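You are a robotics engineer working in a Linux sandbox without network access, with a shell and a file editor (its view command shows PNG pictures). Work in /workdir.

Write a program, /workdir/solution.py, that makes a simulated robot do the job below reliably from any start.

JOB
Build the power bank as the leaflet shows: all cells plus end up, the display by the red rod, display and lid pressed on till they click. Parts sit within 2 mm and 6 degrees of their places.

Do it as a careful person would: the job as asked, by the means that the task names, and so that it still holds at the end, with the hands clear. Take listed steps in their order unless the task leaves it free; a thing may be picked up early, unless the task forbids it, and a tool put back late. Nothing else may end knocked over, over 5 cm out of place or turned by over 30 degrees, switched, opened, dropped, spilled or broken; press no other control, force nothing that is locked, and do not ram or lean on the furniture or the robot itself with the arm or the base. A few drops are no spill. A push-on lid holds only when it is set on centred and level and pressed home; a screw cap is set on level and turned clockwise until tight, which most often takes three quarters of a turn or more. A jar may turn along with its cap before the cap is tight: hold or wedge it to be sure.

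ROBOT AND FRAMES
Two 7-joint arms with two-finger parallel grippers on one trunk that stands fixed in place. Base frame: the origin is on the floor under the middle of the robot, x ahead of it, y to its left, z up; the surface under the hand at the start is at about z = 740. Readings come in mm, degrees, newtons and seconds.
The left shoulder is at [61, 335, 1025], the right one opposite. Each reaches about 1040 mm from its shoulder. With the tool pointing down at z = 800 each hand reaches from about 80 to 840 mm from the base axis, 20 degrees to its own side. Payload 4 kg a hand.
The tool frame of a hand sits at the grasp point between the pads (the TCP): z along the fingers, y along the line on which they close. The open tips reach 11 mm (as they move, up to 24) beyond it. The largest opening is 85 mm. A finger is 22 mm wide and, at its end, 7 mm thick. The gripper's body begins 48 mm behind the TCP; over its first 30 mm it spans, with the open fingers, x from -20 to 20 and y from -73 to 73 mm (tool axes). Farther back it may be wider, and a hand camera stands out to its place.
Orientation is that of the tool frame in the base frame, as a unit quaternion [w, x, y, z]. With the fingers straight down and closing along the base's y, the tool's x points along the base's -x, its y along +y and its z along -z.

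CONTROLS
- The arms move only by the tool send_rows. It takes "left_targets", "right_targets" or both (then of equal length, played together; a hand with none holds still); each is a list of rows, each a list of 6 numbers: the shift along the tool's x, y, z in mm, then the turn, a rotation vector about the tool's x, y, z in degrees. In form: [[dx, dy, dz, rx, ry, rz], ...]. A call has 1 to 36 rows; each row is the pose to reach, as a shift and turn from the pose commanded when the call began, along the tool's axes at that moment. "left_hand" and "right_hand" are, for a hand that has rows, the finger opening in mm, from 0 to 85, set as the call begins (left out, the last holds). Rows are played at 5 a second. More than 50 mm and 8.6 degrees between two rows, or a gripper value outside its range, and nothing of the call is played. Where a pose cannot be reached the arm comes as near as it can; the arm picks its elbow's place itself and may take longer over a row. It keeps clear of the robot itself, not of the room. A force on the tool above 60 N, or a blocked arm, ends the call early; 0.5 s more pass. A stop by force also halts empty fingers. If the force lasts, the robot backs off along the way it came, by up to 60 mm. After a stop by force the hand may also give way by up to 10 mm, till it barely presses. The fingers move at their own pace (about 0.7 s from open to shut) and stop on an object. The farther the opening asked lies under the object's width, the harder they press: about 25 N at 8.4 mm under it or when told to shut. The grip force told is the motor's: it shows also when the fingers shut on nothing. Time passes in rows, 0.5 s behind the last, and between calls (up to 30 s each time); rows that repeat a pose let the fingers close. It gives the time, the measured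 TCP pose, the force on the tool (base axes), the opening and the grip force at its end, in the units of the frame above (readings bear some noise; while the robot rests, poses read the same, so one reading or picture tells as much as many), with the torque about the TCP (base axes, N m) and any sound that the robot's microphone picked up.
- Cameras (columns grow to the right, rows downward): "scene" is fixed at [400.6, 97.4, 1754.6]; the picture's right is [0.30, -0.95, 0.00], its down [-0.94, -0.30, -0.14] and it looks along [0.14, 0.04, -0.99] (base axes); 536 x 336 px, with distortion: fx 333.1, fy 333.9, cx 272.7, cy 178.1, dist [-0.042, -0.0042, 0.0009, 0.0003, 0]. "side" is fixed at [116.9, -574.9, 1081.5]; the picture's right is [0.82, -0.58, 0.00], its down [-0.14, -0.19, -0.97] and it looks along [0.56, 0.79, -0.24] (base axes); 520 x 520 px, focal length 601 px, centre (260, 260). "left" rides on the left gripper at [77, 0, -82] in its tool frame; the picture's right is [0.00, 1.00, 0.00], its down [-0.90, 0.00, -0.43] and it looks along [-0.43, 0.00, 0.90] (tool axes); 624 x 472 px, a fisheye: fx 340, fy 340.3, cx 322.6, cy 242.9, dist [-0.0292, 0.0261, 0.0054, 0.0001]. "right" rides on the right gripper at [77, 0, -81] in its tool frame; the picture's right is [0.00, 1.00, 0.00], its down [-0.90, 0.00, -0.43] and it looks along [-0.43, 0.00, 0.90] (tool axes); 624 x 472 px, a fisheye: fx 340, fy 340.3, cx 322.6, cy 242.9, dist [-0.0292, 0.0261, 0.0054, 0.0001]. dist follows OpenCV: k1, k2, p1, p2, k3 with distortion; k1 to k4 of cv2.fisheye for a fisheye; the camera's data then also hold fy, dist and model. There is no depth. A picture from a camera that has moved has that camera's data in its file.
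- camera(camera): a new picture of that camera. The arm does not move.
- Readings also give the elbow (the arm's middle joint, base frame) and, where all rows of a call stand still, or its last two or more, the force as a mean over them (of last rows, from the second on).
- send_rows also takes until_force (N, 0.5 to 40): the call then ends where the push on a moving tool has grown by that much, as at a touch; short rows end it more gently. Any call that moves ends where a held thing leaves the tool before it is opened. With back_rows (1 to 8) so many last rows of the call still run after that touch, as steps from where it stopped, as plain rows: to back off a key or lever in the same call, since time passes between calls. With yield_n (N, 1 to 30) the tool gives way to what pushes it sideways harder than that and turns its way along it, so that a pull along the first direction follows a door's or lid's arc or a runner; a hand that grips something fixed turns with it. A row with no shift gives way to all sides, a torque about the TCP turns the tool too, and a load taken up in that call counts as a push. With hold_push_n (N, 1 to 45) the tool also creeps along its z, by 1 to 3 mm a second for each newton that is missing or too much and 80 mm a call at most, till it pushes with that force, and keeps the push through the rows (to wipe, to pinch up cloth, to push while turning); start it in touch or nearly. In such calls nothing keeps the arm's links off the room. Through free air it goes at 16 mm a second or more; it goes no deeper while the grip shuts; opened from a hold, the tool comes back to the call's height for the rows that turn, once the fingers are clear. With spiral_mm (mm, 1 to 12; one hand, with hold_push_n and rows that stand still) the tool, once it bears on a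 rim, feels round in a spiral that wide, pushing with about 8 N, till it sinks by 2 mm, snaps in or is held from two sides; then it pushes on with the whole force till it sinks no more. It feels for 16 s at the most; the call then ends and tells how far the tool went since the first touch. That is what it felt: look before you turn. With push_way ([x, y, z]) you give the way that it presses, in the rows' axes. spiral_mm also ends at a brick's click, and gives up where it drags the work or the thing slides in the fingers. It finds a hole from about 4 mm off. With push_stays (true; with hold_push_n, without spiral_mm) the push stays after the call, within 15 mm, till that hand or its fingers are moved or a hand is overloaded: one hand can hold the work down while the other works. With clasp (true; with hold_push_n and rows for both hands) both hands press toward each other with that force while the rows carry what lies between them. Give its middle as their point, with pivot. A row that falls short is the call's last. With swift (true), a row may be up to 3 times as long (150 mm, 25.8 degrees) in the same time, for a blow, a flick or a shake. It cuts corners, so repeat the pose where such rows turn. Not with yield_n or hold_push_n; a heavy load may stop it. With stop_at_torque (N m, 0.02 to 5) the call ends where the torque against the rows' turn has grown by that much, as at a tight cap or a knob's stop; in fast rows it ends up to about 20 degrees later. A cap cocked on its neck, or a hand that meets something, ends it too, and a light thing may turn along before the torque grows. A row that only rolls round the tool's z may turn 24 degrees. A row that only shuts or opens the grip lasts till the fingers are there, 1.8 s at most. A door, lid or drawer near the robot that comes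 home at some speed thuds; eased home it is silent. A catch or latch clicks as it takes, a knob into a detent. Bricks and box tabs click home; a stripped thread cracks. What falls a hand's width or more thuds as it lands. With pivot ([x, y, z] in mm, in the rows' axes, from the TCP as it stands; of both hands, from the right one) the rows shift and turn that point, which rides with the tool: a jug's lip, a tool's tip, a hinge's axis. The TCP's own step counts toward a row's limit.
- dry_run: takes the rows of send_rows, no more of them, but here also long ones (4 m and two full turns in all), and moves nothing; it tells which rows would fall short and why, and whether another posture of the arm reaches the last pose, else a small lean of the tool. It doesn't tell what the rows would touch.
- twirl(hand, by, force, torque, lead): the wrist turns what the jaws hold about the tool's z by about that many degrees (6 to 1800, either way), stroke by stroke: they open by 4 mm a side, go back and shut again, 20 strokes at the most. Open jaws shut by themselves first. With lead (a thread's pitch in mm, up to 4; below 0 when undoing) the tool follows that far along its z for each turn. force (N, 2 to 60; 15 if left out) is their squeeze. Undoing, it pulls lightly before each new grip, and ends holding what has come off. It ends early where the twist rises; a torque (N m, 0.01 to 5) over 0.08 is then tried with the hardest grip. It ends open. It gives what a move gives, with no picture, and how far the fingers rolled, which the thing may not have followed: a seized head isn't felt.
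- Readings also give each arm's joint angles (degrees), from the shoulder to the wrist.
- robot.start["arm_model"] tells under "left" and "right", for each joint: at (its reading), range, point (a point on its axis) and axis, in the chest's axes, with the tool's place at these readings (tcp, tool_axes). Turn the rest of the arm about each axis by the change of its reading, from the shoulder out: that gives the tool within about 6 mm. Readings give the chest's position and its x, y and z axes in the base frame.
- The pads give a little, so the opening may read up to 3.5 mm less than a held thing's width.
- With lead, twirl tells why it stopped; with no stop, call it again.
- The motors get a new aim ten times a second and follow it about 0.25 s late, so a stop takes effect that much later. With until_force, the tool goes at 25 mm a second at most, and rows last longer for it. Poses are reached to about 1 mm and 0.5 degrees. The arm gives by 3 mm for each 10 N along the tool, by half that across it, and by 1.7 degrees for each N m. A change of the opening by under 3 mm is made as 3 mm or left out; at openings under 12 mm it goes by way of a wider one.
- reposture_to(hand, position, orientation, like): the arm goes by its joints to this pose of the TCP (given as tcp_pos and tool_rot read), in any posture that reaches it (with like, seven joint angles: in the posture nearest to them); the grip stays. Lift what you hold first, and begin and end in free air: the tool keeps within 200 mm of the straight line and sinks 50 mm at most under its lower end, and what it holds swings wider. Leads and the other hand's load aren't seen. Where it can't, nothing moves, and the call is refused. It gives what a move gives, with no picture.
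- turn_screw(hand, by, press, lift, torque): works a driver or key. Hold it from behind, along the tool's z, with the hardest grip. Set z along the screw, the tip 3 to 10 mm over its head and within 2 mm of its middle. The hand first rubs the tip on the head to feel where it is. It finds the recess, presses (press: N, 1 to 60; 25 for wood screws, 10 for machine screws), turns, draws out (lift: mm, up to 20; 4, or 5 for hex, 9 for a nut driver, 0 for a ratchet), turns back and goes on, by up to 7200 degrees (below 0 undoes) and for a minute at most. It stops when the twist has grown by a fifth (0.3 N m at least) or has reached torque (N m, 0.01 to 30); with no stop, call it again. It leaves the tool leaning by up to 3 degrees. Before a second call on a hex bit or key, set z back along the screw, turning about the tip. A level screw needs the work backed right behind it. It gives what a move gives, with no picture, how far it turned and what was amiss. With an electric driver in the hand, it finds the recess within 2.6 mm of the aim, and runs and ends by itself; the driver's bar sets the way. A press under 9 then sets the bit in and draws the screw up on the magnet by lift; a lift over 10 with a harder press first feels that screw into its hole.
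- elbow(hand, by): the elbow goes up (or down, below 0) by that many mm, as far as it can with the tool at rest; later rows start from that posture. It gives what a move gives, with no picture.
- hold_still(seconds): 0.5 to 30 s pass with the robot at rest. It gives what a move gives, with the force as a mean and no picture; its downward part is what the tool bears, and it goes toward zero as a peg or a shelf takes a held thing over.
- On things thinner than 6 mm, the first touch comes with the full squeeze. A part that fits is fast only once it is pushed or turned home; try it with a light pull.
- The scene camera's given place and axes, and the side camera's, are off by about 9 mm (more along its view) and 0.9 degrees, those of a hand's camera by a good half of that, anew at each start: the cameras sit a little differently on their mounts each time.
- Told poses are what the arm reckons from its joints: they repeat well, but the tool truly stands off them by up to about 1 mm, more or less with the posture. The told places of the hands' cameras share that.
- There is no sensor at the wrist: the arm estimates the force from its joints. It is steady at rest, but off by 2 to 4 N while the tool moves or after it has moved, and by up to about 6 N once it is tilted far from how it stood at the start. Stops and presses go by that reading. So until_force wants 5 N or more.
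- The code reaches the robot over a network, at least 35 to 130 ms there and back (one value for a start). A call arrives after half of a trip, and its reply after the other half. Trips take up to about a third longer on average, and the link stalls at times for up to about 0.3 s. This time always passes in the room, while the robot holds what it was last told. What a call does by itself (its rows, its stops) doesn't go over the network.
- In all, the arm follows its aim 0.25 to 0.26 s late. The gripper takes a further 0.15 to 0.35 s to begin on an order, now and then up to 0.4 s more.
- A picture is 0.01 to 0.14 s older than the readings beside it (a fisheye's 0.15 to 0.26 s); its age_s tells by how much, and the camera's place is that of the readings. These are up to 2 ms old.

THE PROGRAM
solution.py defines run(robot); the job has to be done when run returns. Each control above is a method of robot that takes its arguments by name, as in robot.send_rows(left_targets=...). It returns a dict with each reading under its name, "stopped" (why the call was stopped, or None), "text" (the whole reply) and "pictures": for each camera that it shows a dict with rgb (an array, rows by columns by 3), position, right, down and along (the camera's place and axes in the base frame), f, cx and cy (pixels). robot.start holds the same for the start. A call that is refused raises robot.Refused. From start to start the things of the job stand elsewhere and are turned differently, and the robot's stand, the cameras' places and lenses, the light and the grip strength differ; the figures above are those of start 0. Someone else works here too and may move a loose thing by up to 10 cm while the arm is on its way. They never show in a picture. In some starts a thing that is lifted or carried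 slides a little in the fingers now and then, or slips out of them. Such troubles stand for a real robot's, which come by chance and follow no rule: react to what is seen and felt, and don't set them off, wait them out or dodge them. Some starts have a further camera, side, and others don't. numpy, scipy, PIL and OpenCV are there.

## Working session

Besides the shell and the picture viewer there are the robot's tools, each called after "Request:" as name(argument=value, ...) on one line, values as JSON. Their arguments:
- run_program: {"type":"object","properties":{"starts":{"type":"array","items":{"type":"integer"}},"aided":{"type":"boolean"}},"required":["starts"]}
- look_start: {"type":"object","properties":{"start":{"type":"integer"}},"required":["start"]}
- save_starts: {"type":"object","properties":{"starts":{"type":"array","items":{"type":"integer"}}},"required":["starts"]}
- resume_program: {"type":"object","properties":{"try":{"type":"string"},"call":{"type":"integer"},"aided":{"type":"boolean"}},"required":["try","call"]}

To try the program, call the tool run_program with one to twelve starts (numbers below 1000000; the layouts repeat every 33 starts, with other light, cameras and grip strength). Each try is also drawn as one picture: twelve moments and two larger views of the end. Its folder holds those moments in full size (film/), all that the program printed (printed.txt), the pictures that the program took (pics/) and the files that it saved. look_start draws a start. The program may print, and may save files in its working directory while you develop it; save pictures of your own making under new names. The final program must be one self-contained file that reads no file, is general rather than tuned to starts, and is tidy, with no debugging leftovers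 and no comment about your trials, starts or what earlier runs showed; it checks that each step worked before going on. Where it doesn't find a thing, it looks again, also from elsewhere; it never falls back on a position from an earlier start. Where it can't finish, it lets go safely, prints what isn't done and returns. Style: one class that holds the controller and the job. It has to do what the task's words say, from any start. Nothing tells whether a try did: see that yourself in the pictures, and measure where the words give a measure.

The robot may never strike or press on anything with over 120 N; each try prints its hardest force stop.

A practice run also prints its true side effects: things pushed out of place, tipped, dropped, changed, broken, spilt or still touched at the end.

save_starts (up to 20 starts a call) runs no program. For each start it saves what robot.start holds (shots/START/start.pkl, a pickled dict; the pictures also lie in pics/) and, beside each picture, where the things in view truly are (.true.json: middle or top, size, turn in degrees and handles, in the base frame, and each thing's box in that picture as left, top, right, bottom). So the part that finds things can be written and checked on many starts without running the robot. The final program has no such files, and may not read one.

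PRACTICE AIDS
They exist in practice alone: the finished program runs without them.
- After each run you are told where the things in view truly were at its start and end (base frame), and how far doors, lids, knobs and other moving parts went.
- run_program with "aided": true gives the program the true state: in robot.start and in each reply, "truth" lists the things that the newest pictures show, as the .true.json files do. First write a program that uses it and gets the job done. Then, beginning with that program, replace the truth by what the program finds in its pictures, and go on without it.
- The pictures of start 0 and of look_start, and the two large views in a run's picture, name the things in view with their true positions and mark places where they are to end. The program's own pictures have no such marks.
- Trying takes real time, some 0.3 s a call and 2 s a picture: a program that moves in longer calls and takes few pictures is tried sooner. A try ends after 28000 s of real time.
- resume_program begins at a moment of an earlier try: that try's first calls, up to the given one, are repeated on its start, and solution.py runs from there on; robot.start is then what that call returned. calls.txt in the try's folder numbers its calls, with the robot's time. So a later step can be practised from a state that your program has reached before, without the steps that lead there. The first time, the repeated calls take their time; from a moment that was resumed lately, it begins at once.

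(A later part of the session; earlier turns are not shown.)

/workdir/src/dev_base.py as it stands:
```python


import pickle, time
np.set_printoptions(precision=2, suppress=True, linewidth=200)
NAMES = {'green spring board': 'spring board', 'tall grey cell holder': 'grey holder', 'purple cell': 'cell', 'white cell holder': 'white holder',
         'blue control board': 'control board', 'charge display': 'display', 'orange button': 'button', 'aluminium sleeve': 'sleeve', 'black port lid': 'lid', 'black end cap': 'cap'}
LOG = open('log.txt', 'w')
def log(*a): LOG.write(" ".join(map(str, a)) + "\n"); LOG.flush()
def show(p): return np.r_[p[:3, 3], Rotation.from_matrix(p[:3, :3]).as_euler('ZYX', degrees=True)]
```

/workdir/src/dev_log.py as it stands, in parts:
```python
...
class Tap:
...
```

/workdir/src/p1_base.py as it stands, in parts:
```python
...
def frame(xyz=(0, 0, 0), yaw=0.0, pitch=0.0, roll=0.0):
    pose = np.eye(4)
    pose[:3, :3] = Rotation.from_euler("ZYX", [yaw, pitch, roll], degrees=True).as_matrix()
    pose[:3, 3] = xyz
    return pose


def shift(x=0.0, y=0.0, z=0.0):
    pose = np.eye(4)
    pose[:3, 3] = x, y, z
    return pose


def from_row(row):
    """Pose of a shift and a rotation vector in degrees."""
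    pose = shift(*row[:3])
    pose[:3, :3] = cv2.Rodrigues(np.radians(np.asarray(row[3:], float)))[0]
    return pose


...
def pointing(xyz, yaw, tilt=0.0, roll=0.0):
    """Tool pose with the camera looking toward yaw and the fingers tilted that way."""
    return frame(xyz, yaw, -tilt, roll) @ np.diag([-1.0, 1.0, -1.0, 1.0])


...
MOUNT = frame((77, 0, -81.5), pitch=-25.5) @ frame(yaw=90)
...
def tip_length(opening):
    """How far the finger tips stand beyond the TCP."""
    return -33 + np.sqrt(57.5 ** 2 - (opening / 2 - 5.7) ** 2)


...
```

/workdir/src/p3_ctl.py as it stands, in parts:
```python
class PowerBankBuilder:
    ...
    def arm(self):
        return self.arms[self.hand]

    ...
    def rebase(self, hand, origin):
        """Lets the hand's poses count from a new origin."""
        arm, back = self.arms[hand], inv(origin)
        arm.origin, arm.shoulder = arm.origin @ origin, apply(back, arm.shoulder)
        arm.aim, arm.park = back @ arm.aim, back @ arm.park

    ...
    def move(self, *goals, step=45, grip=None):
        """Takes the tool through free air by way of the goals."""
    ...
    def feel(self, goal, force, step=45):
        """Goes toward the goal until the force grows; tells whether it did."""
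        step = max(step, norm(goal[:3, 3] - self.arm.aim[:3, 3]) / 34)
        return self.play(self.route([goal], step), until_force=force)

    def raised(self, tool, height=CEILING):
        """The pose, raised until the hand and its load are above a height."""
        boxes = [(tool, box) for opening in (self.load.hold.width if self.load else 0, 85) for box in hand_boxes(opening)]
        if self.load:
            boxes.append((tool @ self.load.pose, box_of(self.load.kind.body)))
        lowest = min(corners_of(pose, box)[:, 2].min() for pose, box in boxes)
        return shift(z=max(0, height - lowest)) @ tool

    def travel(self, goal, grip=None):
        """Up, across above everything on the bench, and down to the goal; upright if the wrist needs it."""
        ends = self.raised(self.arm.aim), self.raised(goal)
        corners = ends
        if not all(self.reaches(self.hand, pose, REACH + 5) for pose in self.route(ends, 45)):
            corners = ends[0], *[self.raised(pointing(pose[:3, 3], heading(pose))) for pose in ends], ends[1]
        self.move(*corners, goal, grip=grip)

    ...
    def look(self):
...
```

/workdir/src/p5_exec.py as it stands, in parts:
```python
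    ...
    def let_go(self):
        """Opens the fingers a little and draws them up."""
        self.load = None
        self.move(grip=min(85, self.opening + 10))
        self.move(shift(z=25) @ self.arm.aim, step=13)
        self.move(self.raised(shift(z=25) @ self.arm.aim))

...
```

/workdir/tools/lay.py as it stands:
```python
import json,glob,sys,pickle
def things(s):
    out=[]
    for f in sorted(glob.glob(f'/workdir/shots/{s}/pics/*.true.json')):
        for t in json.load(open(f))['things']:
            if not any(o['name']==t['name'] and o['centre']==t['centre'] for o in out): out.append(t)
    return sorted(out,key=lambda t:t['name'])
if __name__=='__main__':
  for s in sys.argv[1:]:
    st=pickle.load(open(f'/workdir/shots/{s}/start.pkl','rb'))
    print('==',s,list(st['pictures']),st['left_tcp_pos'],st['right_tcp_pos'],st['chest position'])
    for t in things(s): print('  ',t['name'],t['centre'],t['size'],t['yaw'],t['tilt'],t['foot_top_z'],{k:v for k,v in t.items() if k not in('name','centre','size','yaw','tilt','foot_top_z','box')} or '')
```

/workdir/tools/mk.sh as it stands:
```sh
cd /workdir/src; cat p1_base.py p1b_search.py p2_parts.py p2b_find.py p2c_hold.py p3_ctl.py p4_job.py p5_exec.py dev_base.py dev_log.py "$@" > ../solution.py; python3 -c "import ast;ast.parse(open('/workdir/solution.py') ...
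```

```bash
cd /workdir; tail -32 runs/030_start8/log.txt | cut -c1-200 | grep -v "fit "; echo; tail -32 runs/030_start32/log.txt | cut -c1-200| grep -v "fit "; ls runs/030_start8 | grep -v "^v"; tail -8 runs/030_start8/calls.txt | cut -c1-250; cat runs/030_start8/printed.txt | tail; grep -h snap runs/0[12]*/log.txt | cut -c1-150
```

```text
  REVIEW lid True [-214.72  -53.51  -10.93   -0.07    0.14    0.01] sc 0.74 st 0.01
  mv l call 520 t 885 [-214.82  -53.27  133.55 -179.89] e [0.17 0.24 0.7 ]    F [0.9, 1.2, 2.0] o 43.5  load None
  mv l call 521 t 890 [-215.02  -53.47   31.85 -179.89] e [0.37 0.04 0.64] 9   F [0.4, 1.0, 1.3] o 43.5  load None
  view 114 t 891
  mv l call 524 t 892 [-215.02  -53.27   16.85 -179.89] e [0.37 0.24 0.54] 9   F [-0.3, 1.0, 1.6] o 43.5  load None
  mv l call 525 t 895 [-214.52  -53.47   17.15 -179.89] e [-0.13  0.05  0.24]    F [-0.1, 0.6, 0.2] o 28.8  load None
  mv l call 526 t 896 [-214.52  -53.47   17.15 -179.89] e [-0.13  0.05  0.24]    F [-0.3, 0.5, 0.2] o 28.8  load None
  view 115 t 897
  HAND lid [-0.01 -0.01 -0.18  0.05 -0.26 -0.02] 
  view 116 t 902
      T lid [  0.55 -40.17 106.45] 0.0 0
  HAND lid [ 0.07  0.08 -0.13  0.1  -0.16  0.01] 
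  mv l call 533 t 904 [  -0.02    0.43  128.25 -179.97] e [0.14 0.14 0.14]    F [-0.9, 0.6, -0.5] o 28.8  load [-0.3   0.46 99.86  0.02 -0.02  0.07]
  mv l call 534 t 907 [  0.18   0.03 111.15 179.95] e [-0.06 -0.26 -0.61] 6   F [0.7, -0.6, 2.2] o 28.8  load [-0.01  0.06 82.76 -0.06 -0.18  0.07]
  LOWER lid (np.float64(-1.0), 0, 0) True
  mv l call 535 t 908 [ -0.02  -0.27 110.65 179.95] e [ 0.14 -0.56 -0.11]    F [2.2, -0.1, 0.3] o 39.2 snap load None
  mv l call 537 t 910 [ -0.12  -0.17 160.65 179.95] e [ 0.2  -0.37 -0.03]    F [0.1, 0.3, 0.2] o 39.2  load None
  mv l call 539 t 917 [ -7.22   0.42 133.95  -0.05] e [-0.22 -0.42  0.27]    F [1.9, -0.7, 0.8] o 0.0  load None
  mv l call 540 t 918 [ -6.62  -0.58 120.15   0.03] e [0.38 0.58 0.07] 9   F [-0.5, 2.2, 1.9] o 0.0  load None
  FELT lid True

  REVIEW lid True [-297.44 -104.83  -11.91   42.     -4.34    6.82] sc 0.76 st 0.02
  mv l call 579 t 997 [-296.88 -109.18  135.56 -137.87] e [ 0.37 -0.26  0.08]    F [1.6, 2.1, 0.4] o 43.2  load None
  mv l call 580 t 1001 [-296.68 -109.58   40.26 -137.87] e [ 0.46 -0.63 -0.43] 9   F [-0.6, 1.4, 0.4] o 43.2  load None
  view 123 t 1002
  mv l call 583 t 1004 [-296.18 -109.08   16.16 -137.87] e [-0.23 -0.63 -0.09] 9   F [0.9, 2.0, 0.7] o 43.2  load None
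  mv l call 584 t 1005 [-295.88 -109.38   16.46 -137.92] e [-0.27 -1.02 -0.43]    F [1.8, 2.3, 0.3] o 28.9  load None
  mv l call 585 t 1007 [-295.98 -109.38   16.46 -137.92] e [-0.2  -0.95 -0.43]    F [1.9, 2.4, 0.4] o 28.9  load None
  view 124 t 1008
      T lid [-296.28 -105.88   -6.24] 42.0 7
  HAND lid [ 0.41 -0.19  0.54 -0.05 -0.4  -0.31] 
  view 125 t 1013
      T lid [ -0.32 -38.73 106.76] 0.0 2
  HAND lid [ 0.08  0.08  0.15 -0.07 -0.18  0.1 ] 
  mv l call 592 t 1014 [   0.66    0.37  128.26 -179.48] e [ 0.24  0.09 -0.11]    F [0.1, 0.9, -0.8] o 28.9  load [  0.6    0.23 100.2    0.3    0.15  -0.2 ]
  mv l call 593 t 1017 [   0.86    1.08  111.36 -179.48] e [ 0.04  0.79 -1.06] 6   F [0.8, 0.4, 2.5] o 28.9  load [ 0.8   1.17 83.3   0.3   0.15  0.28]
  LOWER lid (np.float64(-1.0), 0, 0) True
  mv l call 594 t 1019 [   0.76    1.27  110.36 -179.48] e [ 0.13  0.99 -0.06]    F [1.6, 0.5, -0.8] o 39.3  load None
  mv l call 596 t 1021 [   0.66    1.27  161.06 -179.32] e [ 0.2   0.71 -0.8 ]    F [0.3, 1.8, -1.1] o 39.3  load None
  mv l call 598 t 1028 [ -6.54  -0.03 133.56   0.19] e [0.46 0.03 0.66]    F [0.4, 0.5, 1.3] o 0.0  load None
  mv l call 599 t 1029 [ -7.24   0.27 119.96   0.19] e [-0.24 -0.27  0.26] 9   F [1.8, 1.1, 1.5] o 0.0  load None
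  mv l call 600 t 1032 [ -7.34   1.07 116.46   0.19] e [ -0.34  -1.07 -29.24] 13 STOP  F [1.5, -0.4, 2.2] o 0.0 snap load None
  FELT lid True
calls.txt
film
film.png
log.txt
pics
printed.txt
solution.py
535 908.0 s send_rows
536 909.2 s send_rows
537 910.3 s send_rows
538 916.3 s send_rows
539 917.3 s send_rows
540 918.5 s send_rows
541 919.7 s send_rows
542 923.3 s send_rows
  mv left [570.7 133.7 873. ] err [ -0.09  -0.4  -34.    -0.    -0.     0.  ] stopped in row 16 (left hand): the force on the tool changed by as much 
  HEARD snap
   push 20 [ 0.21  0.71 -1.64] [-0.4, 1.2, 1.4] snap
  mv r call 449 t 745 [  41.96    0.34  112.84 -179.84] e [  0.04   0.34 -11.63] 17   F [-2.3, -0.8, 17.7] o 0.0 snap load None
  mv l call 517 t 861 [ -6.66   0.82 114.87  -0.13] e [  0.34  -0.82 -10.15] 17   F [-2.1, 0.6, 16.5] o 0.0 snap load None
  mv l call 369 t 657 [ 42.34   0.33 113.39   0.13] e [  0.34  -0.33 -27.88] 17 STOP  F [1.1, 0.6, 0.8] o 0.0 snap load None
  mv l call 457 t 811 [  -6.96    0.66  115.39 -179.87] e [ -0.04   0.66 -28.18] 17 STOP  F [-0.3, 0.0, -0.1] o 0.0 snap load None
  mv l call 309 t 546 [ 42.29   0.82 113.21   0.19] e [  0.29  -0.82 -27.69] 17 STOP  F [0.4, -0.9, 1.3] o 0.0 snap load None
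  mv r call 353 t 577 [  41.57    0.86  113.29 -179.93] e [  0.43   0.86 -27.78] 17 STOP  F [-1.4, 0.3, 3.9] o 0.0 snap load None
  mv l call 490 t 885 [ 42.62   0.66 113.52  -0.05] e [  0.62  -0.66 -28.01] 17 STOP  F [2.1, -0.1, 3.3] o 0.0 snap load None
  mv l call 438 t 820 [ 41.87   0.33 113.1    0.11] e [ -0.13  -0.33 -27.58] 17 STOP  F [-1.6, 1.0, 3.4] o 0.0 snap load None
  mv l call 523 t 965 [ -7.04   0.84 115.4   -0.05] e [ -0.04  -0.84 -28.18] 17 STOP  F [-1.6, 0.8, 1.9] o 0.0 snap load None
  mv r call 410 t 728 [ 41.57   0.7  113.51 179.88] e [  1.83   2.06 -27.87] 17 STOP  F [-0.5, 0.4, 1.8] o 0.0 snap load None
  mv r call 466 t 859 [ 41.59   0.13 113.29 179.92] e [  0.41   0.13 -27.77] 17 STOP  F [0.5, -0.8, 2.5] o 0.0 snap load None
```

View /workdir/runs/030_start8/film.png

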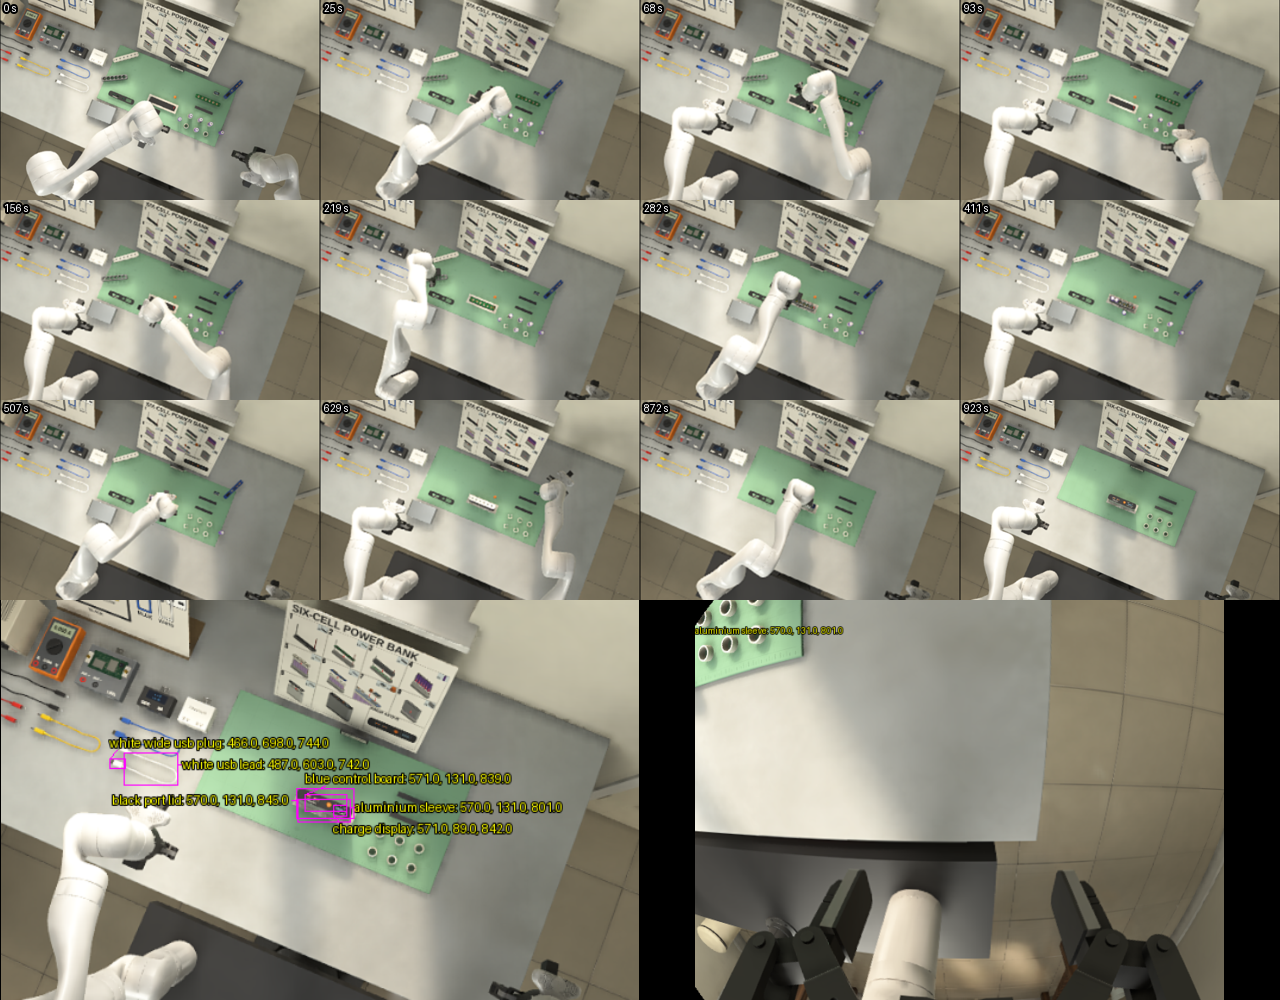

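```bash
cd /workdir; cat src/dev_r.py; cat > src/dev_r.py <<'E'
class Res(Dev):
    def setup(s, origins, hand):
        for h, o in origins.items(): s.rebase(h, frame(o[:3], o[3]))
        for h, m in MOUNTS.items(): s.arms[h].mount = MOUNT @ from_row(np.array(m))
        s.hand = hand
E
grep "^CAL" runs/030_start8/log.txt runs/030_start32/log.txt
cat > /tmp/r1.py <<'E'
MOUNTS={'left':[4.27,-3.86,7.43,-0.07,0.08,0]}
def run(robot):
    s=Res(Tap(robot));s.setup({'left':(570.38,130.34,756.46,-90)},'left')
    def T():
        r=s.robot.r.camera(camera='left');log([(t['name'],t['centre'],t['foot_top_z'],t['tilt']) for t in r['truth'] if any(k in t['name'] for k in('lid','sleeve','button','display','control'))])
    for x in (-7,):
        tool=pointing((x,0,91),0)@shift(z=-tip_length(0))
        s.travel(s.raised(tool),grip=0);T();s.feel(shift(z=5)@tool,9)
        for f in (8,13,17,21,24):
            s.feel(shift(z=-28)@tool,f,1);log(s.reading['text'][:90],s.reading.get('heard'));T()
        s.move(s.raised(shift(z=50)@s.arm.aim));T()
E
bash tools/mk.sh dev_r.py /tmp/r1.py
```

```text
def run(robot):
    d = setup(robot); h = 'left'
    sl = d.jig @ from_row([1.02, 0, -1.58, 0, 0, 0.1])
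    def lid():
        d.move(h, sl @ pointing((0, 0, 170), 180), grip=85)
        f = fit([d.look(h)], SHAPES['lid'], sl @ shift(z=83), (1, 1, 4, 1, 2, .5), reaches=(8, 6, 4, 3, 2, 2)); log('lid', to_row(inv(sl) @ f.pose), f.score)
        d.truth()
    lid()
    d.press(h, sl @ shift(-5, 0, 95), 180, (6, 20, 26, 32)); lid()
    d.press(h, sl @ shift(-62, 0, 95), 180, (6, 14, 20, 26, 32)); lid()
    d.press(h, sl @ shift(66, 0, 95), 180, (6, 14, 20, 26, 32)); lid()
runs/030_start8/log.txt:CAL left [570.17 130.48 756.55 -90.11   0.     0.  ] [ 4.49 -3.82  7.43 -0.05  0.01  0.1 ]
runs/030_start8/log.txt:CAL right [571.   130.85 757.07 -89.98   0.     0.  ] [ 3.32 -5.71 -7.07  0.35  0.19  0.1 ]
runs/030_start32/log.txt:CAL left [569.73 230.66 756.24 -90.03   0.     0.  ] [ 2.55 -5.77 -0.34  0.71  0.07  0.31]
runs/030_start32/log.txt:CAL right [569.78 230.06 756.31 -90.04   0.     0.  ] [-1.91  2.98 -1.18 -0.41  0.11  0.32]
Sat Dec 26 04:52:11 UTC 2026
```

Request:
resume_program(try="030_start8", call=541, aided=true)

```text
start 8: the program ran to its end; ended at 946 s after 16 calls; force stops 0; side effects: none; picture: runs/031_start8/film.png
truly, at the start (base frame, mm): green spring board middle [680.0, -85.0, 755.0], turned -90.0 degrees; tall grey cell holder middle [600.0, 421.0, 755.0], turned 118.0 degrees; purple cell middle [527.0, 15.0, 778.0], turned 160.0 degrees; purple cell middle [510.0, -85.0, 778.0], turned -90.0 degrees; purple cell middle [546.0, -208.0, 778.0], turned -8.0 degrees; purple cell middle [565.0, -30.0, 778.0], turned -90.0 degrees; purple cell middle [565.0, -85.0, 778.0], turned -90.0 degrees; purple cell middle [565.0, -140.0, 778.0], turned -90.0 degrees; white cell holder middle [729.0, 411.0, 752.0], turned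 -52.0 degrees; blue control board middle [789.0, -191.0, 752.0], turned 156.0 degrees; orange button middle [630.0, 82.0, 751.0], turned -175.0 degrees; aluminium sleeve middle [408.0, 410.0, 754.0], turned 92.0 degrees; charge display middle [733.0, -115.0, 750.0], turned -90.0 degrees; black port lid middle [517.0, 345.0, 750.0], turned -90.0 degrees; black end cap middle [570.0, 130.0, 795.0], turned -90.0 degrees; green job board middle [625.0, 130.0, 759.0], turned -90.0 degrees
truly, at the end (base frame, mm): green spring board middle [570.0, 130.0, 763.0], turned -90.0 degrees; tall grey cell holder middle [570.0, 130.0, 771.0], turned 90.0 degrees; purple cell middle [570.0, 161.0, 798.0], turned -125.0 degrees; purple cell middle [570.0, 140.0, 798.0], turned 60.0 degrees; purple cell middle [570.0, 79.0, 798.0], turned 142.0 degrees; purple cell middle [570.0, 99.0, 798.0], turned 99.0 degrees; purple cell middle [570.0, 182.0, 798.0], turned 57.0 degrees; purple cell middle [570.0, 120.0, 798.0], turned 60.0 degrees; white cell holder middle [570.0, 130.0, 827.0], turned -90.0 degrees; blue control board middle [570.0, 130.0, 839.0], turned -90.0 degrees; orange button middle [571.0, 118.0, 844.0], turned -85.0 degrees; aluminium sleeve middle [570.0, 130.0, 801.0], turned -90.0 degrees; charge display middle [570.0, 88.0, 842.0], turned -90.0 degrees; black port lid middle [570.0, 130.0, 845.0], turned -90.0 degrees; black end cap middle [570.0, 130.0, 795.0], turned -90.0 degrees; green job board middle [625.0, 130.0, 759.0], turned -90.0 degrees
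```

```bash
cd /workdir; cut -c1-420 runs/031_start8/log.txt | grep -v "^clock\|^stopped" | head -50; grep -n "T lid\|T sleeve" runs/019_start0/log.txt runs/020_start12/log.txt runs/027_start29/log.txt | cut -c1-120; python3 tools/lay.py 8 32 0 12 29| grep "lid\|==\|cap" | cut -c1-110
```

```text
  mv l call 2 t 926 [ -7.36   0.22 134.34 179.84] e [ 0.36  0.22 -0.12]    F [0.8, 1.1, 1.0] o 0.0  load None
[('blue control board', [571.0, 131.0, 839.0], [833.0, 846.0], 0), ('orange button', [571.0, 118.0, 844.0], [838.0, 849.0], 0), ('aluminium sleeve', [570.0, 131.0, 801.0], [757.0, 845.0], 180), ('charge display', [571.0, 89.0, 842.0], [838.0, 846.0], 0), ('black port lid', [570.0, 131.0, 845.0], [840.0, 849.0], 0)]
  mv l call 3 t 927 [ -7.26   0.32 120.04 179.84] e [0.26 0.32 0.18] 9   F [1.0, 1.0, 3.3] o 0.0  load None
  mv l call 4 t 930 [ -7.46   0.52 116.54 179.84] e [  0.46   0.52 -29.32] 8 STOP  F [1.2, 1.4, 4.0] o 0.0  load None
left_tcp_pos: [570.9, 137.8, 873.0]
left_tool_rot: [-0.001, 0.708, 0.706, 0.0 None
[('blue control board', [571.0, 131.0, 839.0], [833.0, 846.0], 0), ('orange button', [571.0, 118.0, 844.0], [838.0, 849.0], 0), ('aluminium sleeve', [571.0, 131.0, 801.0], [757.0, 845.0], 180), ('charge display', [571.0, 89.0, 842.0], [838.0, 846.0], 0), ('black port lid', [571.0, 131.0, 845.0], [840.0, 849.0], 0)]
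  mv l call 5 t 933 [ -7.26   1.22 116.54 179.84] e [  0.26   1.22 -29.32] 13 STOP  F [0.1, 1.0, 3.1] o 0.0  load None
left_tcp_pos: [571.6, 137.6, 873.0]
left_tool_rot: [-0.001, 0.708, 0.706, 0.0 None
[('blue control board', [571.0, 131.0, 839.0], [833.0, 846.0], 0), ('orange button', [571.0, 118.0, 844.0], [838.0, 849.0], 0), ('aluminium sleeve', [571.0, 131.0, 801.0], [757.0, 845.0], 180), ('charge display', [571.0, 89.0, 842.0], [838.0, 846.0], 0), ('black port lid', [570.0, 130.0, 845.0], [840.0, 849.0], 0)]
  mv l call 6 t 936 [ -6.86   1.02 116.54 179.84] e [ -0.14   1.02 -29.32] 17 STOP  F [1.2, 1.8, 2.6] o 0.0  load None
left_tcp_pos: [571.4, 137.2, 873.0]
left_tool_rot: [-0.001, 0.708, 0.706, 0.0 None
[('blue control board', [571.0, 130.0, 839.0], [833.0, 846.0], 0), ('orange button', [571.0, 118.0, 844.0], [838.0, 849.0], 0), ('aluminium sleeve', [571.0, 131.0, 801.0], [757.0, 845.0], 180), ('charge display', [571.0, 88.0, 842.0], [838.0, 846.0], 0), ('black port lid', [571.0, 130.0, 845.0], [840.0, 849.0], 0)]
  mv l call 7 t 940 [ -7.06   3.32 116.54 179.84] e [  0.06   3.32 -29.32] 21 STOP  F [-0.1, 0.4, 3.2] o 0.0  load None
left_tcp_pos: [573.7, 137.4, 873.0]
left_tool_rot: [0.004, 0.708, 0.706, 0.00 None
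[('blue control board', [571.0, 130.0, 839.0], [833.0, 846.0], 0), ('orange button', [571.0, 118.0, 844.0], [838.0, 849.0], 0), ('aluminium sleeve', [571.0, 130.0, 801.0], [757.0, 845.0], 180), ('charge display', [571.0, 88.0, 842.0], [838.0, 846.0], 0), ('black port lid', [571.0, 130.0, 845.0], [840.0, 849.0], 0)]
  mv l call 8 t 944 [ -7.16   3.82 116.54 179.67] e [  0.16   3.82 -29.32] 24 STOP  F [-1.2, -0.8, 2.4] o 0.0  load None
left_tcp_pos: [574.2, 137.5, 873.0]
left_tool_rot: [0.006, 0.709, 0.705, 0.00 None
[('blue control board', [571.0, 130.0, 839.0], [833.0, 846.0], 0), ('orange button', [571.0, 118.0, 844.0], [838.0, 849.0], 0), ('aluminium sleeve', [571.0, 130.0, 801.0], [757.0, 845.0], 180), ('charge display', [571.0, 88.0, 842.0], [838.0, 846.0], 0), ('black port lid', [571.0, 130.0, 845.0], [840.0, 849.0], 0)]
  mv l call 9 t 946 [ -6.76   4.72 165.84 179.84] e [-0.39  0.89  0.71]    F [-1.4, 1.7, -0.9] o 0.0  load None
[('blue control board', [570.0, 130.0, 839.0], [833.0, 846.0], 0), ('orange button', [571.0, 118.0, 844.0], [838.0, 849.0], 0), ('aluminium sleeve', [570.0, 130.0, 801.0], [757.0, 845.0], 180), ('charge display', [570.0, 88.0, 842.0], [838.0, 846.0], 0), ('black port lid', [570.0, 130.0, 845.0], [840.0, 849.0], 0)]
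runs/019_start0/log.txt:53:      T sleeve [-161.82  159.57   33.54] -43.0 0
runs/019_start0/log.txt:55:      T lid [-289.85  -88.42   -6.46] 67.0 0
runs/019_start0/log.txt:713:      T sleeve [  0.87 -57.58 139.47] 180.0 0
runs/019_start0/log.txt:727:      T sleeve [-0.16  0.42 44.47] 180.0 0
runs/019_start0/log.txt:745:      T lid [  0.86 -32.58 102.47] 0.0 0
runs/019_start0/log.txt:763:      T lid [ 0.84 -0.58 86.47] 0.0 0
runs/020_start12/log.txt:52:      T sleeve [-156.77  156.08   34.17] 184.0 0
runs/020_start12/log.txt:54:      T lid [-314.53  -38.11   -5.83] 183.0 0
runs/020_start12/log.txt:540:      T sleeve [ -1.71 101.16 151.29] -1.0 3
runs/020_start12/log.txt:554:      T sleeve [-3.71 99.16 33.29] 0.0 0
runs/020_start12/log.txt:563:      T sleeve [ -3.79 -56.84 140.29] 0.0 0
runs/020_start12/log.txt:578:      T sleeve [-0.76  0.16 44.29] 0.0 0
runs/020_start12/log.txt:597:      T lid [  0.22 -32.84 104.29] 0.0 0
runs/020_start12/log.txt:617:      T lid [ 0.24 -0.84 86.29] 0.0 0
runs/027_start29/log.txt:52:      T sleeve [-280.03  170.61   34.43] 119.0 0
runs/027_start29/log.txt:54:      T lid [-262.72  -86.37   -5.57] 40.0 0
runs/027_start29/log.txt:628:      T sleeve [  0.57 -57.25 139.5 ] 180.0 1
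runs/027_start29/log.txt:639:      T sleeve [ -0.53  -0.25 119.5 ] 180.0 0
runs/027_start29/log.txt:652:      T sleeve [ 0.47 -0.25 44.5 ] 180.0 0
runs/027_start29/log.txt:662:  FELT sleeve True
runs/027_start29/log.txt:679:      T lid [  0.53 -33.25 103.5 ] 0.0 0
runs/027_start29/log.txt:697:  FELT lid True
== 8 ['scene', 'right', 'left', 'side'] [444.6, 118.0, 1085.8] [460.6, -289.6, 1069.9] [-0.1, 0.2, 1024.7]
   black end cap [570.0, 130.0, 795.0] [146.0, 29.0, 92.0] -90.0 0 [749.0, 841.0] 
   black port lid [517.0, 345.0, 750.0] [146.0, 29.0, 9.0] -90.0 0 [746.0, 755.0] 
== 32 ['scene', 'right', 'left', 'side'] [494.3, 225.5, 1024.4] [529.0, -124.0, 1018.6] [0.0, 0.2, 1024.9]
   black end cap [570.0, 230.0, 795.0] [146.0, 29.0, 92.0] -90.0 0 [749.0, 841.0] 
   black port lid [465.0, 528.0, 751.0] [146.0, 29.0, 9.0] -48.0 7 [739.0, 762.0] 
== 0 ['scene', 'right', 'left', 'side'] [440.3, 133.8, 1077.5] [506.4, -197.4, 1003.8] [0.0, 0.3, 1024.8]
   black end cap [570.0, 130.0, 795.0] [146.0, 29.0, 92.0] -90.0 0 [749.0, 841.0] 
   black port lid [482.0, 420.0, 750.0] [146.0, 29.0, 9.0] -23.0 0 [746.0, 755.0] 
== 12 ['scene', 'right', 'left', 'side'] [540.0, 319.4, 988.4] [489.0, -237.2, 1067.2] [0.1, -0.2, 1024.8]
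   black end cap [620.0, 180.0, 795.0] [146.0, 29.0, 92.0] -90.0 0 [749.0, 841.0] 
   black port lid [582.0, 495.0, 750.0] [146.0, 29.0, 9.0] 93.0 0 [746.0, 755.0] 
== 29 ['scene', 'right', 'left', 'side'] [476.8, 260.8, 1048.4] [494.1, -227.1, 1019.4] [0.0, -0.1, 1024.8]
   black end cap [620.0, 180.0, 795.0] [146.0, 29.0, 92.0] -90.0 0 [749.0, 841.0] 
   black port lid [534.0, 443.0, 750.0] [146.0, 29.0, 9.0] -50.0 0 [746.0, 755.0] 
```

```bash
cd /workdir; cat > /tmp/r1.py <<'E'
MOUNTS={'left':[4.49,-3.82,7.43,-0.05,0.01,0.1]}
def run(robot):
    s=Res(Tap(robot));s.setup({'left':(570.17,130.48,756.55,-90.11)},'left')
    def T():
        r=s.robot.r.camera(camera='left');log('TR',[(t['name'][-6:],t['centre'],t['tilt']) for t in r['truth'] if any(k in t['name'] for k in('lid','sleeve','button','display','control','cap'))])
    for x,yaw,tilt in((-60,180,-15),(10,180,-15),(0,90,30),(0,-90,30)):
        s.travel(s.raised(pointing((x,0,91),yaw,tilt)@shift(-20,0,-50),100),grip=85);s.look()
    tool=pointing((-7,0,90.3),0)@shift(z=-tip_length(29))
    s.travel(s.raised(tool),grip=40);s.feel(tool,9);s.move(grip=27);s.move(grip=0);T()
    s.move(shift(z=4)@tool,step=1);T();s.move(shift(z=12)@tool,step=1);T();s.move(tool,step=1);s.let_go();T()
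E
bash tools/mk.sh dev_r.py /tmp/r1.py
```

```text
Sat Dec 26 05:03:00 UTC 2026
```

Request:
resume_program(try="030_start8", call=541, aided=true)

```text
start 8: the program crashed; ended at 954 s after 19 calls; force stops 0; side effects: none; picture: runs/032_start8/film.png
truly, at the start (base frame, mm): green spring board middle [680.0, -85.0, 755.0], turned -90.0 degrees; tall grey cell holder middle [600.0, 421.0, 755.0], turned 118.0 degrees; purple cell middle [527.0, 15.0, 778.0], turned 160.0 degrees; purple cell middle [510.0, -85.0, 778.0], turned -90.0 degrees; purple cell middle [546.0, -208.0, 778.0], turned -8.0 degrees; purple cell middle [565.0, -30.0, 778.0], turned -90.0 degrees; purple cell middle [565.0, -85.0, 778.0], turned -90.0 degrees; purple cell middle [565.0, -140.0, 778.0], turned -90.0 degrees; white cell holder middle [729.0, 411.0, 752.0], turned -52.0 degrees; blue control board middle [789.0, -191.0, 752.0], turned 156.0 degrees; orange button middle [630.0, 82.0, 751.0], turned -175.0 degrees; aluminium sleeve middle [408.0, 410.0, 754.0], turned 92.0 degrees; charge display middle [733.0, -115.0, 750.0], turned -90.0 degrees; black port lid middle [517.0, 345.0, 750.0], turned -90.0 degrees; black end cap middle [570.0, 130.0, 795.0], turned -90.0 degrees; green job board middle [625.0, 130.0, 759.0], turned -90.0 degrees
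truly, at the end (base frame, mm): blue control board middle [571.0, 131.0, 839.0], turned -90.0 degrees; aluminium sleeve middle [570.0, 131.0, 801.0], turned -90.0 degrees; charge display middle [571.0, 89.0, 842.0], turned -90.0 degrees; black port lid middle [570.0, 131.0, 845.0], turned -90.0 degrees; black end cap middle [570.0, 131.0, 795.0], turned -90.0 degrees; green job board middle [625.0, 130.0, 759.0], turned -90.0 degrees; power bank leaflet middle [900.0, 169.0, 873.0], turned -91.0 degrees
Traceback (most recent call last):
  File "solution.py", line 1433, in run
    s.move(shift(z=4)@tool,step=1);T();s.move(shift(z=12)@tool,step=1);T();s.move(tool,step=1);s.let_go();T()
    ~~~~~~^^^^^^^^^^^^^^^^^^^^^^^^
  File "solution.py", line 847, in move
    raise RuntimeError(f"the {self.hand} arm was stopped on its way")
RuntimeError: the left arm was stopped on its way
```

```bash
cd /workdir; wc -l src/*.py; cat /tmp/r1.py; cat src/dev_r.py; cat tools/mk.sh
```

```text
    9 src/dev_base.py
   30 src/dev_drop.py
   21 src/dev_hook.py
   68 src/dev_log.py
   83 src/dev_m1.py
    5 src/dev_r.py
   18 src/dev_s.py
  275 src/p1_base.py
   70 src/p1b_search.py
  168 src/p2_parts.py
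  129 src/p2b_find.py
   60 src/p2c_hold.py
  290 src/p3_ctl.py
  106 src/p4_job.py
  243 src/p5_exec.py
 1575 total
MOUNTS={'left':[4.49,-3.82,7.43,-0.05,0.01,0.1]}
def run(robot):
    s=Res(Tap(robot));s.setup({'left':(570.17,130.48,756.55,-90.11)},'left')
    def T():
        r=s.robot.r.camera(camera='left');log('TR',[(t['name'][-6:],t['centre'],t['tilt']) for t in r['truth'] if any(k in t['name'] for k in('lid','sleeve','button','display','control','cap'))])
    for x,yaw,tilt in((-60,180,-15),(10,180,-15),(0,90,30),(0,-90,30)):
        s.travel(s.raised(pointing((x,0,91),yaw,tilt)@shift(-20,0,-50),100),grip=85);s.look()
    tool=pointing((-7,0,90.3),0)@shift(z=-tip_length(29))
    s.travel(s.raised(tool),grip=40);s.feel(tool,9);s.move(grip=27);s.move(grip=0);T()
    s.move(shift(z=4)@tool,step=1);T();s.move(shift(z=12)@tool,step=1);T();s.move(tool,step=1);s.let_go();T()
class Res(Dev):
    def setup(s, origins, hand):
        for h, o in origins.items(): s.rebase(h, frame(o[:3], o[3]))
        for h, m in MOUNTS.items(): s.arms[h].mount = MOUNT @ from_row(np.array(m))
        s.hand = hand
cd /workdir/src; cat p1_base.py p1b_search.py p2_parts.py p2b_find.py p2c_hold.py p3_ctl.py p4_job.py p5_exec.py dev_base.py dev_log.py "$@" > ../solution.py; python3 -c "import ast;ast.parse(open('/workdir/solution.py').read())"; date
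```

```bash
cd /workdir; cat runs/032_start8/log.txt | cut -c1-400 | tail -40; ls runs/032_start8 runs/032_start8/pics
```

```text
  view 0 t 923
  view 1 t 926
  view 2 t 932
  view 3 t 942
  mv l call 15 t 949 [ -6.62  -0.38 114.35 179.95] e [-0.38 -0.38 -0.23] 9   F [0.3, 1.9, 1.3] o 40.3  load None
  mv l call 16 t 950 [ -6.62   0.02 115.65 179.79] e [-0.38  0.02 -1.53]    F [0.4, 1.0, 3.1] o 27.5  load None
  mv l call 17 t 952 [  -7.02   -0.98  116.65 -179.73] e [ 0.02 -0.98 -2.53]    F [-1.5, 1.7, 7.2] o 0.0  load None
TR [(' board', [573.0, 131.0, 840.0], 2), ('sleeve', [572.0, 131.0, 801.0], 178), ('rt lid', [573.0, 131.0, 845.0], 2), ('nd cap', [571.0, 131.0, 795.0], 2)]
  mv l call 18 t 954 [  -7.02    0.32  117.95 -179.73] e [0.02 0.32 0.17]  STOP stopped in row 5 (left hand): the held thing left the tool; the commanded pose is now the measured one F [0.3, 2.5, 0.4] o 0.0  load None
runs/032_start8:
calls.txt
film
film.png
log.txt
pics
printed.txt
solution.py
v00.pkl
v01.pkl
v02.pkl
v03.pkl

runs/032_start8/pics:
595_left.json
595_left.png
598_left.json
598_left.png
601_left.json
601_left.png
605_left.json
605_left.png
610_left.json
610_left.png
```

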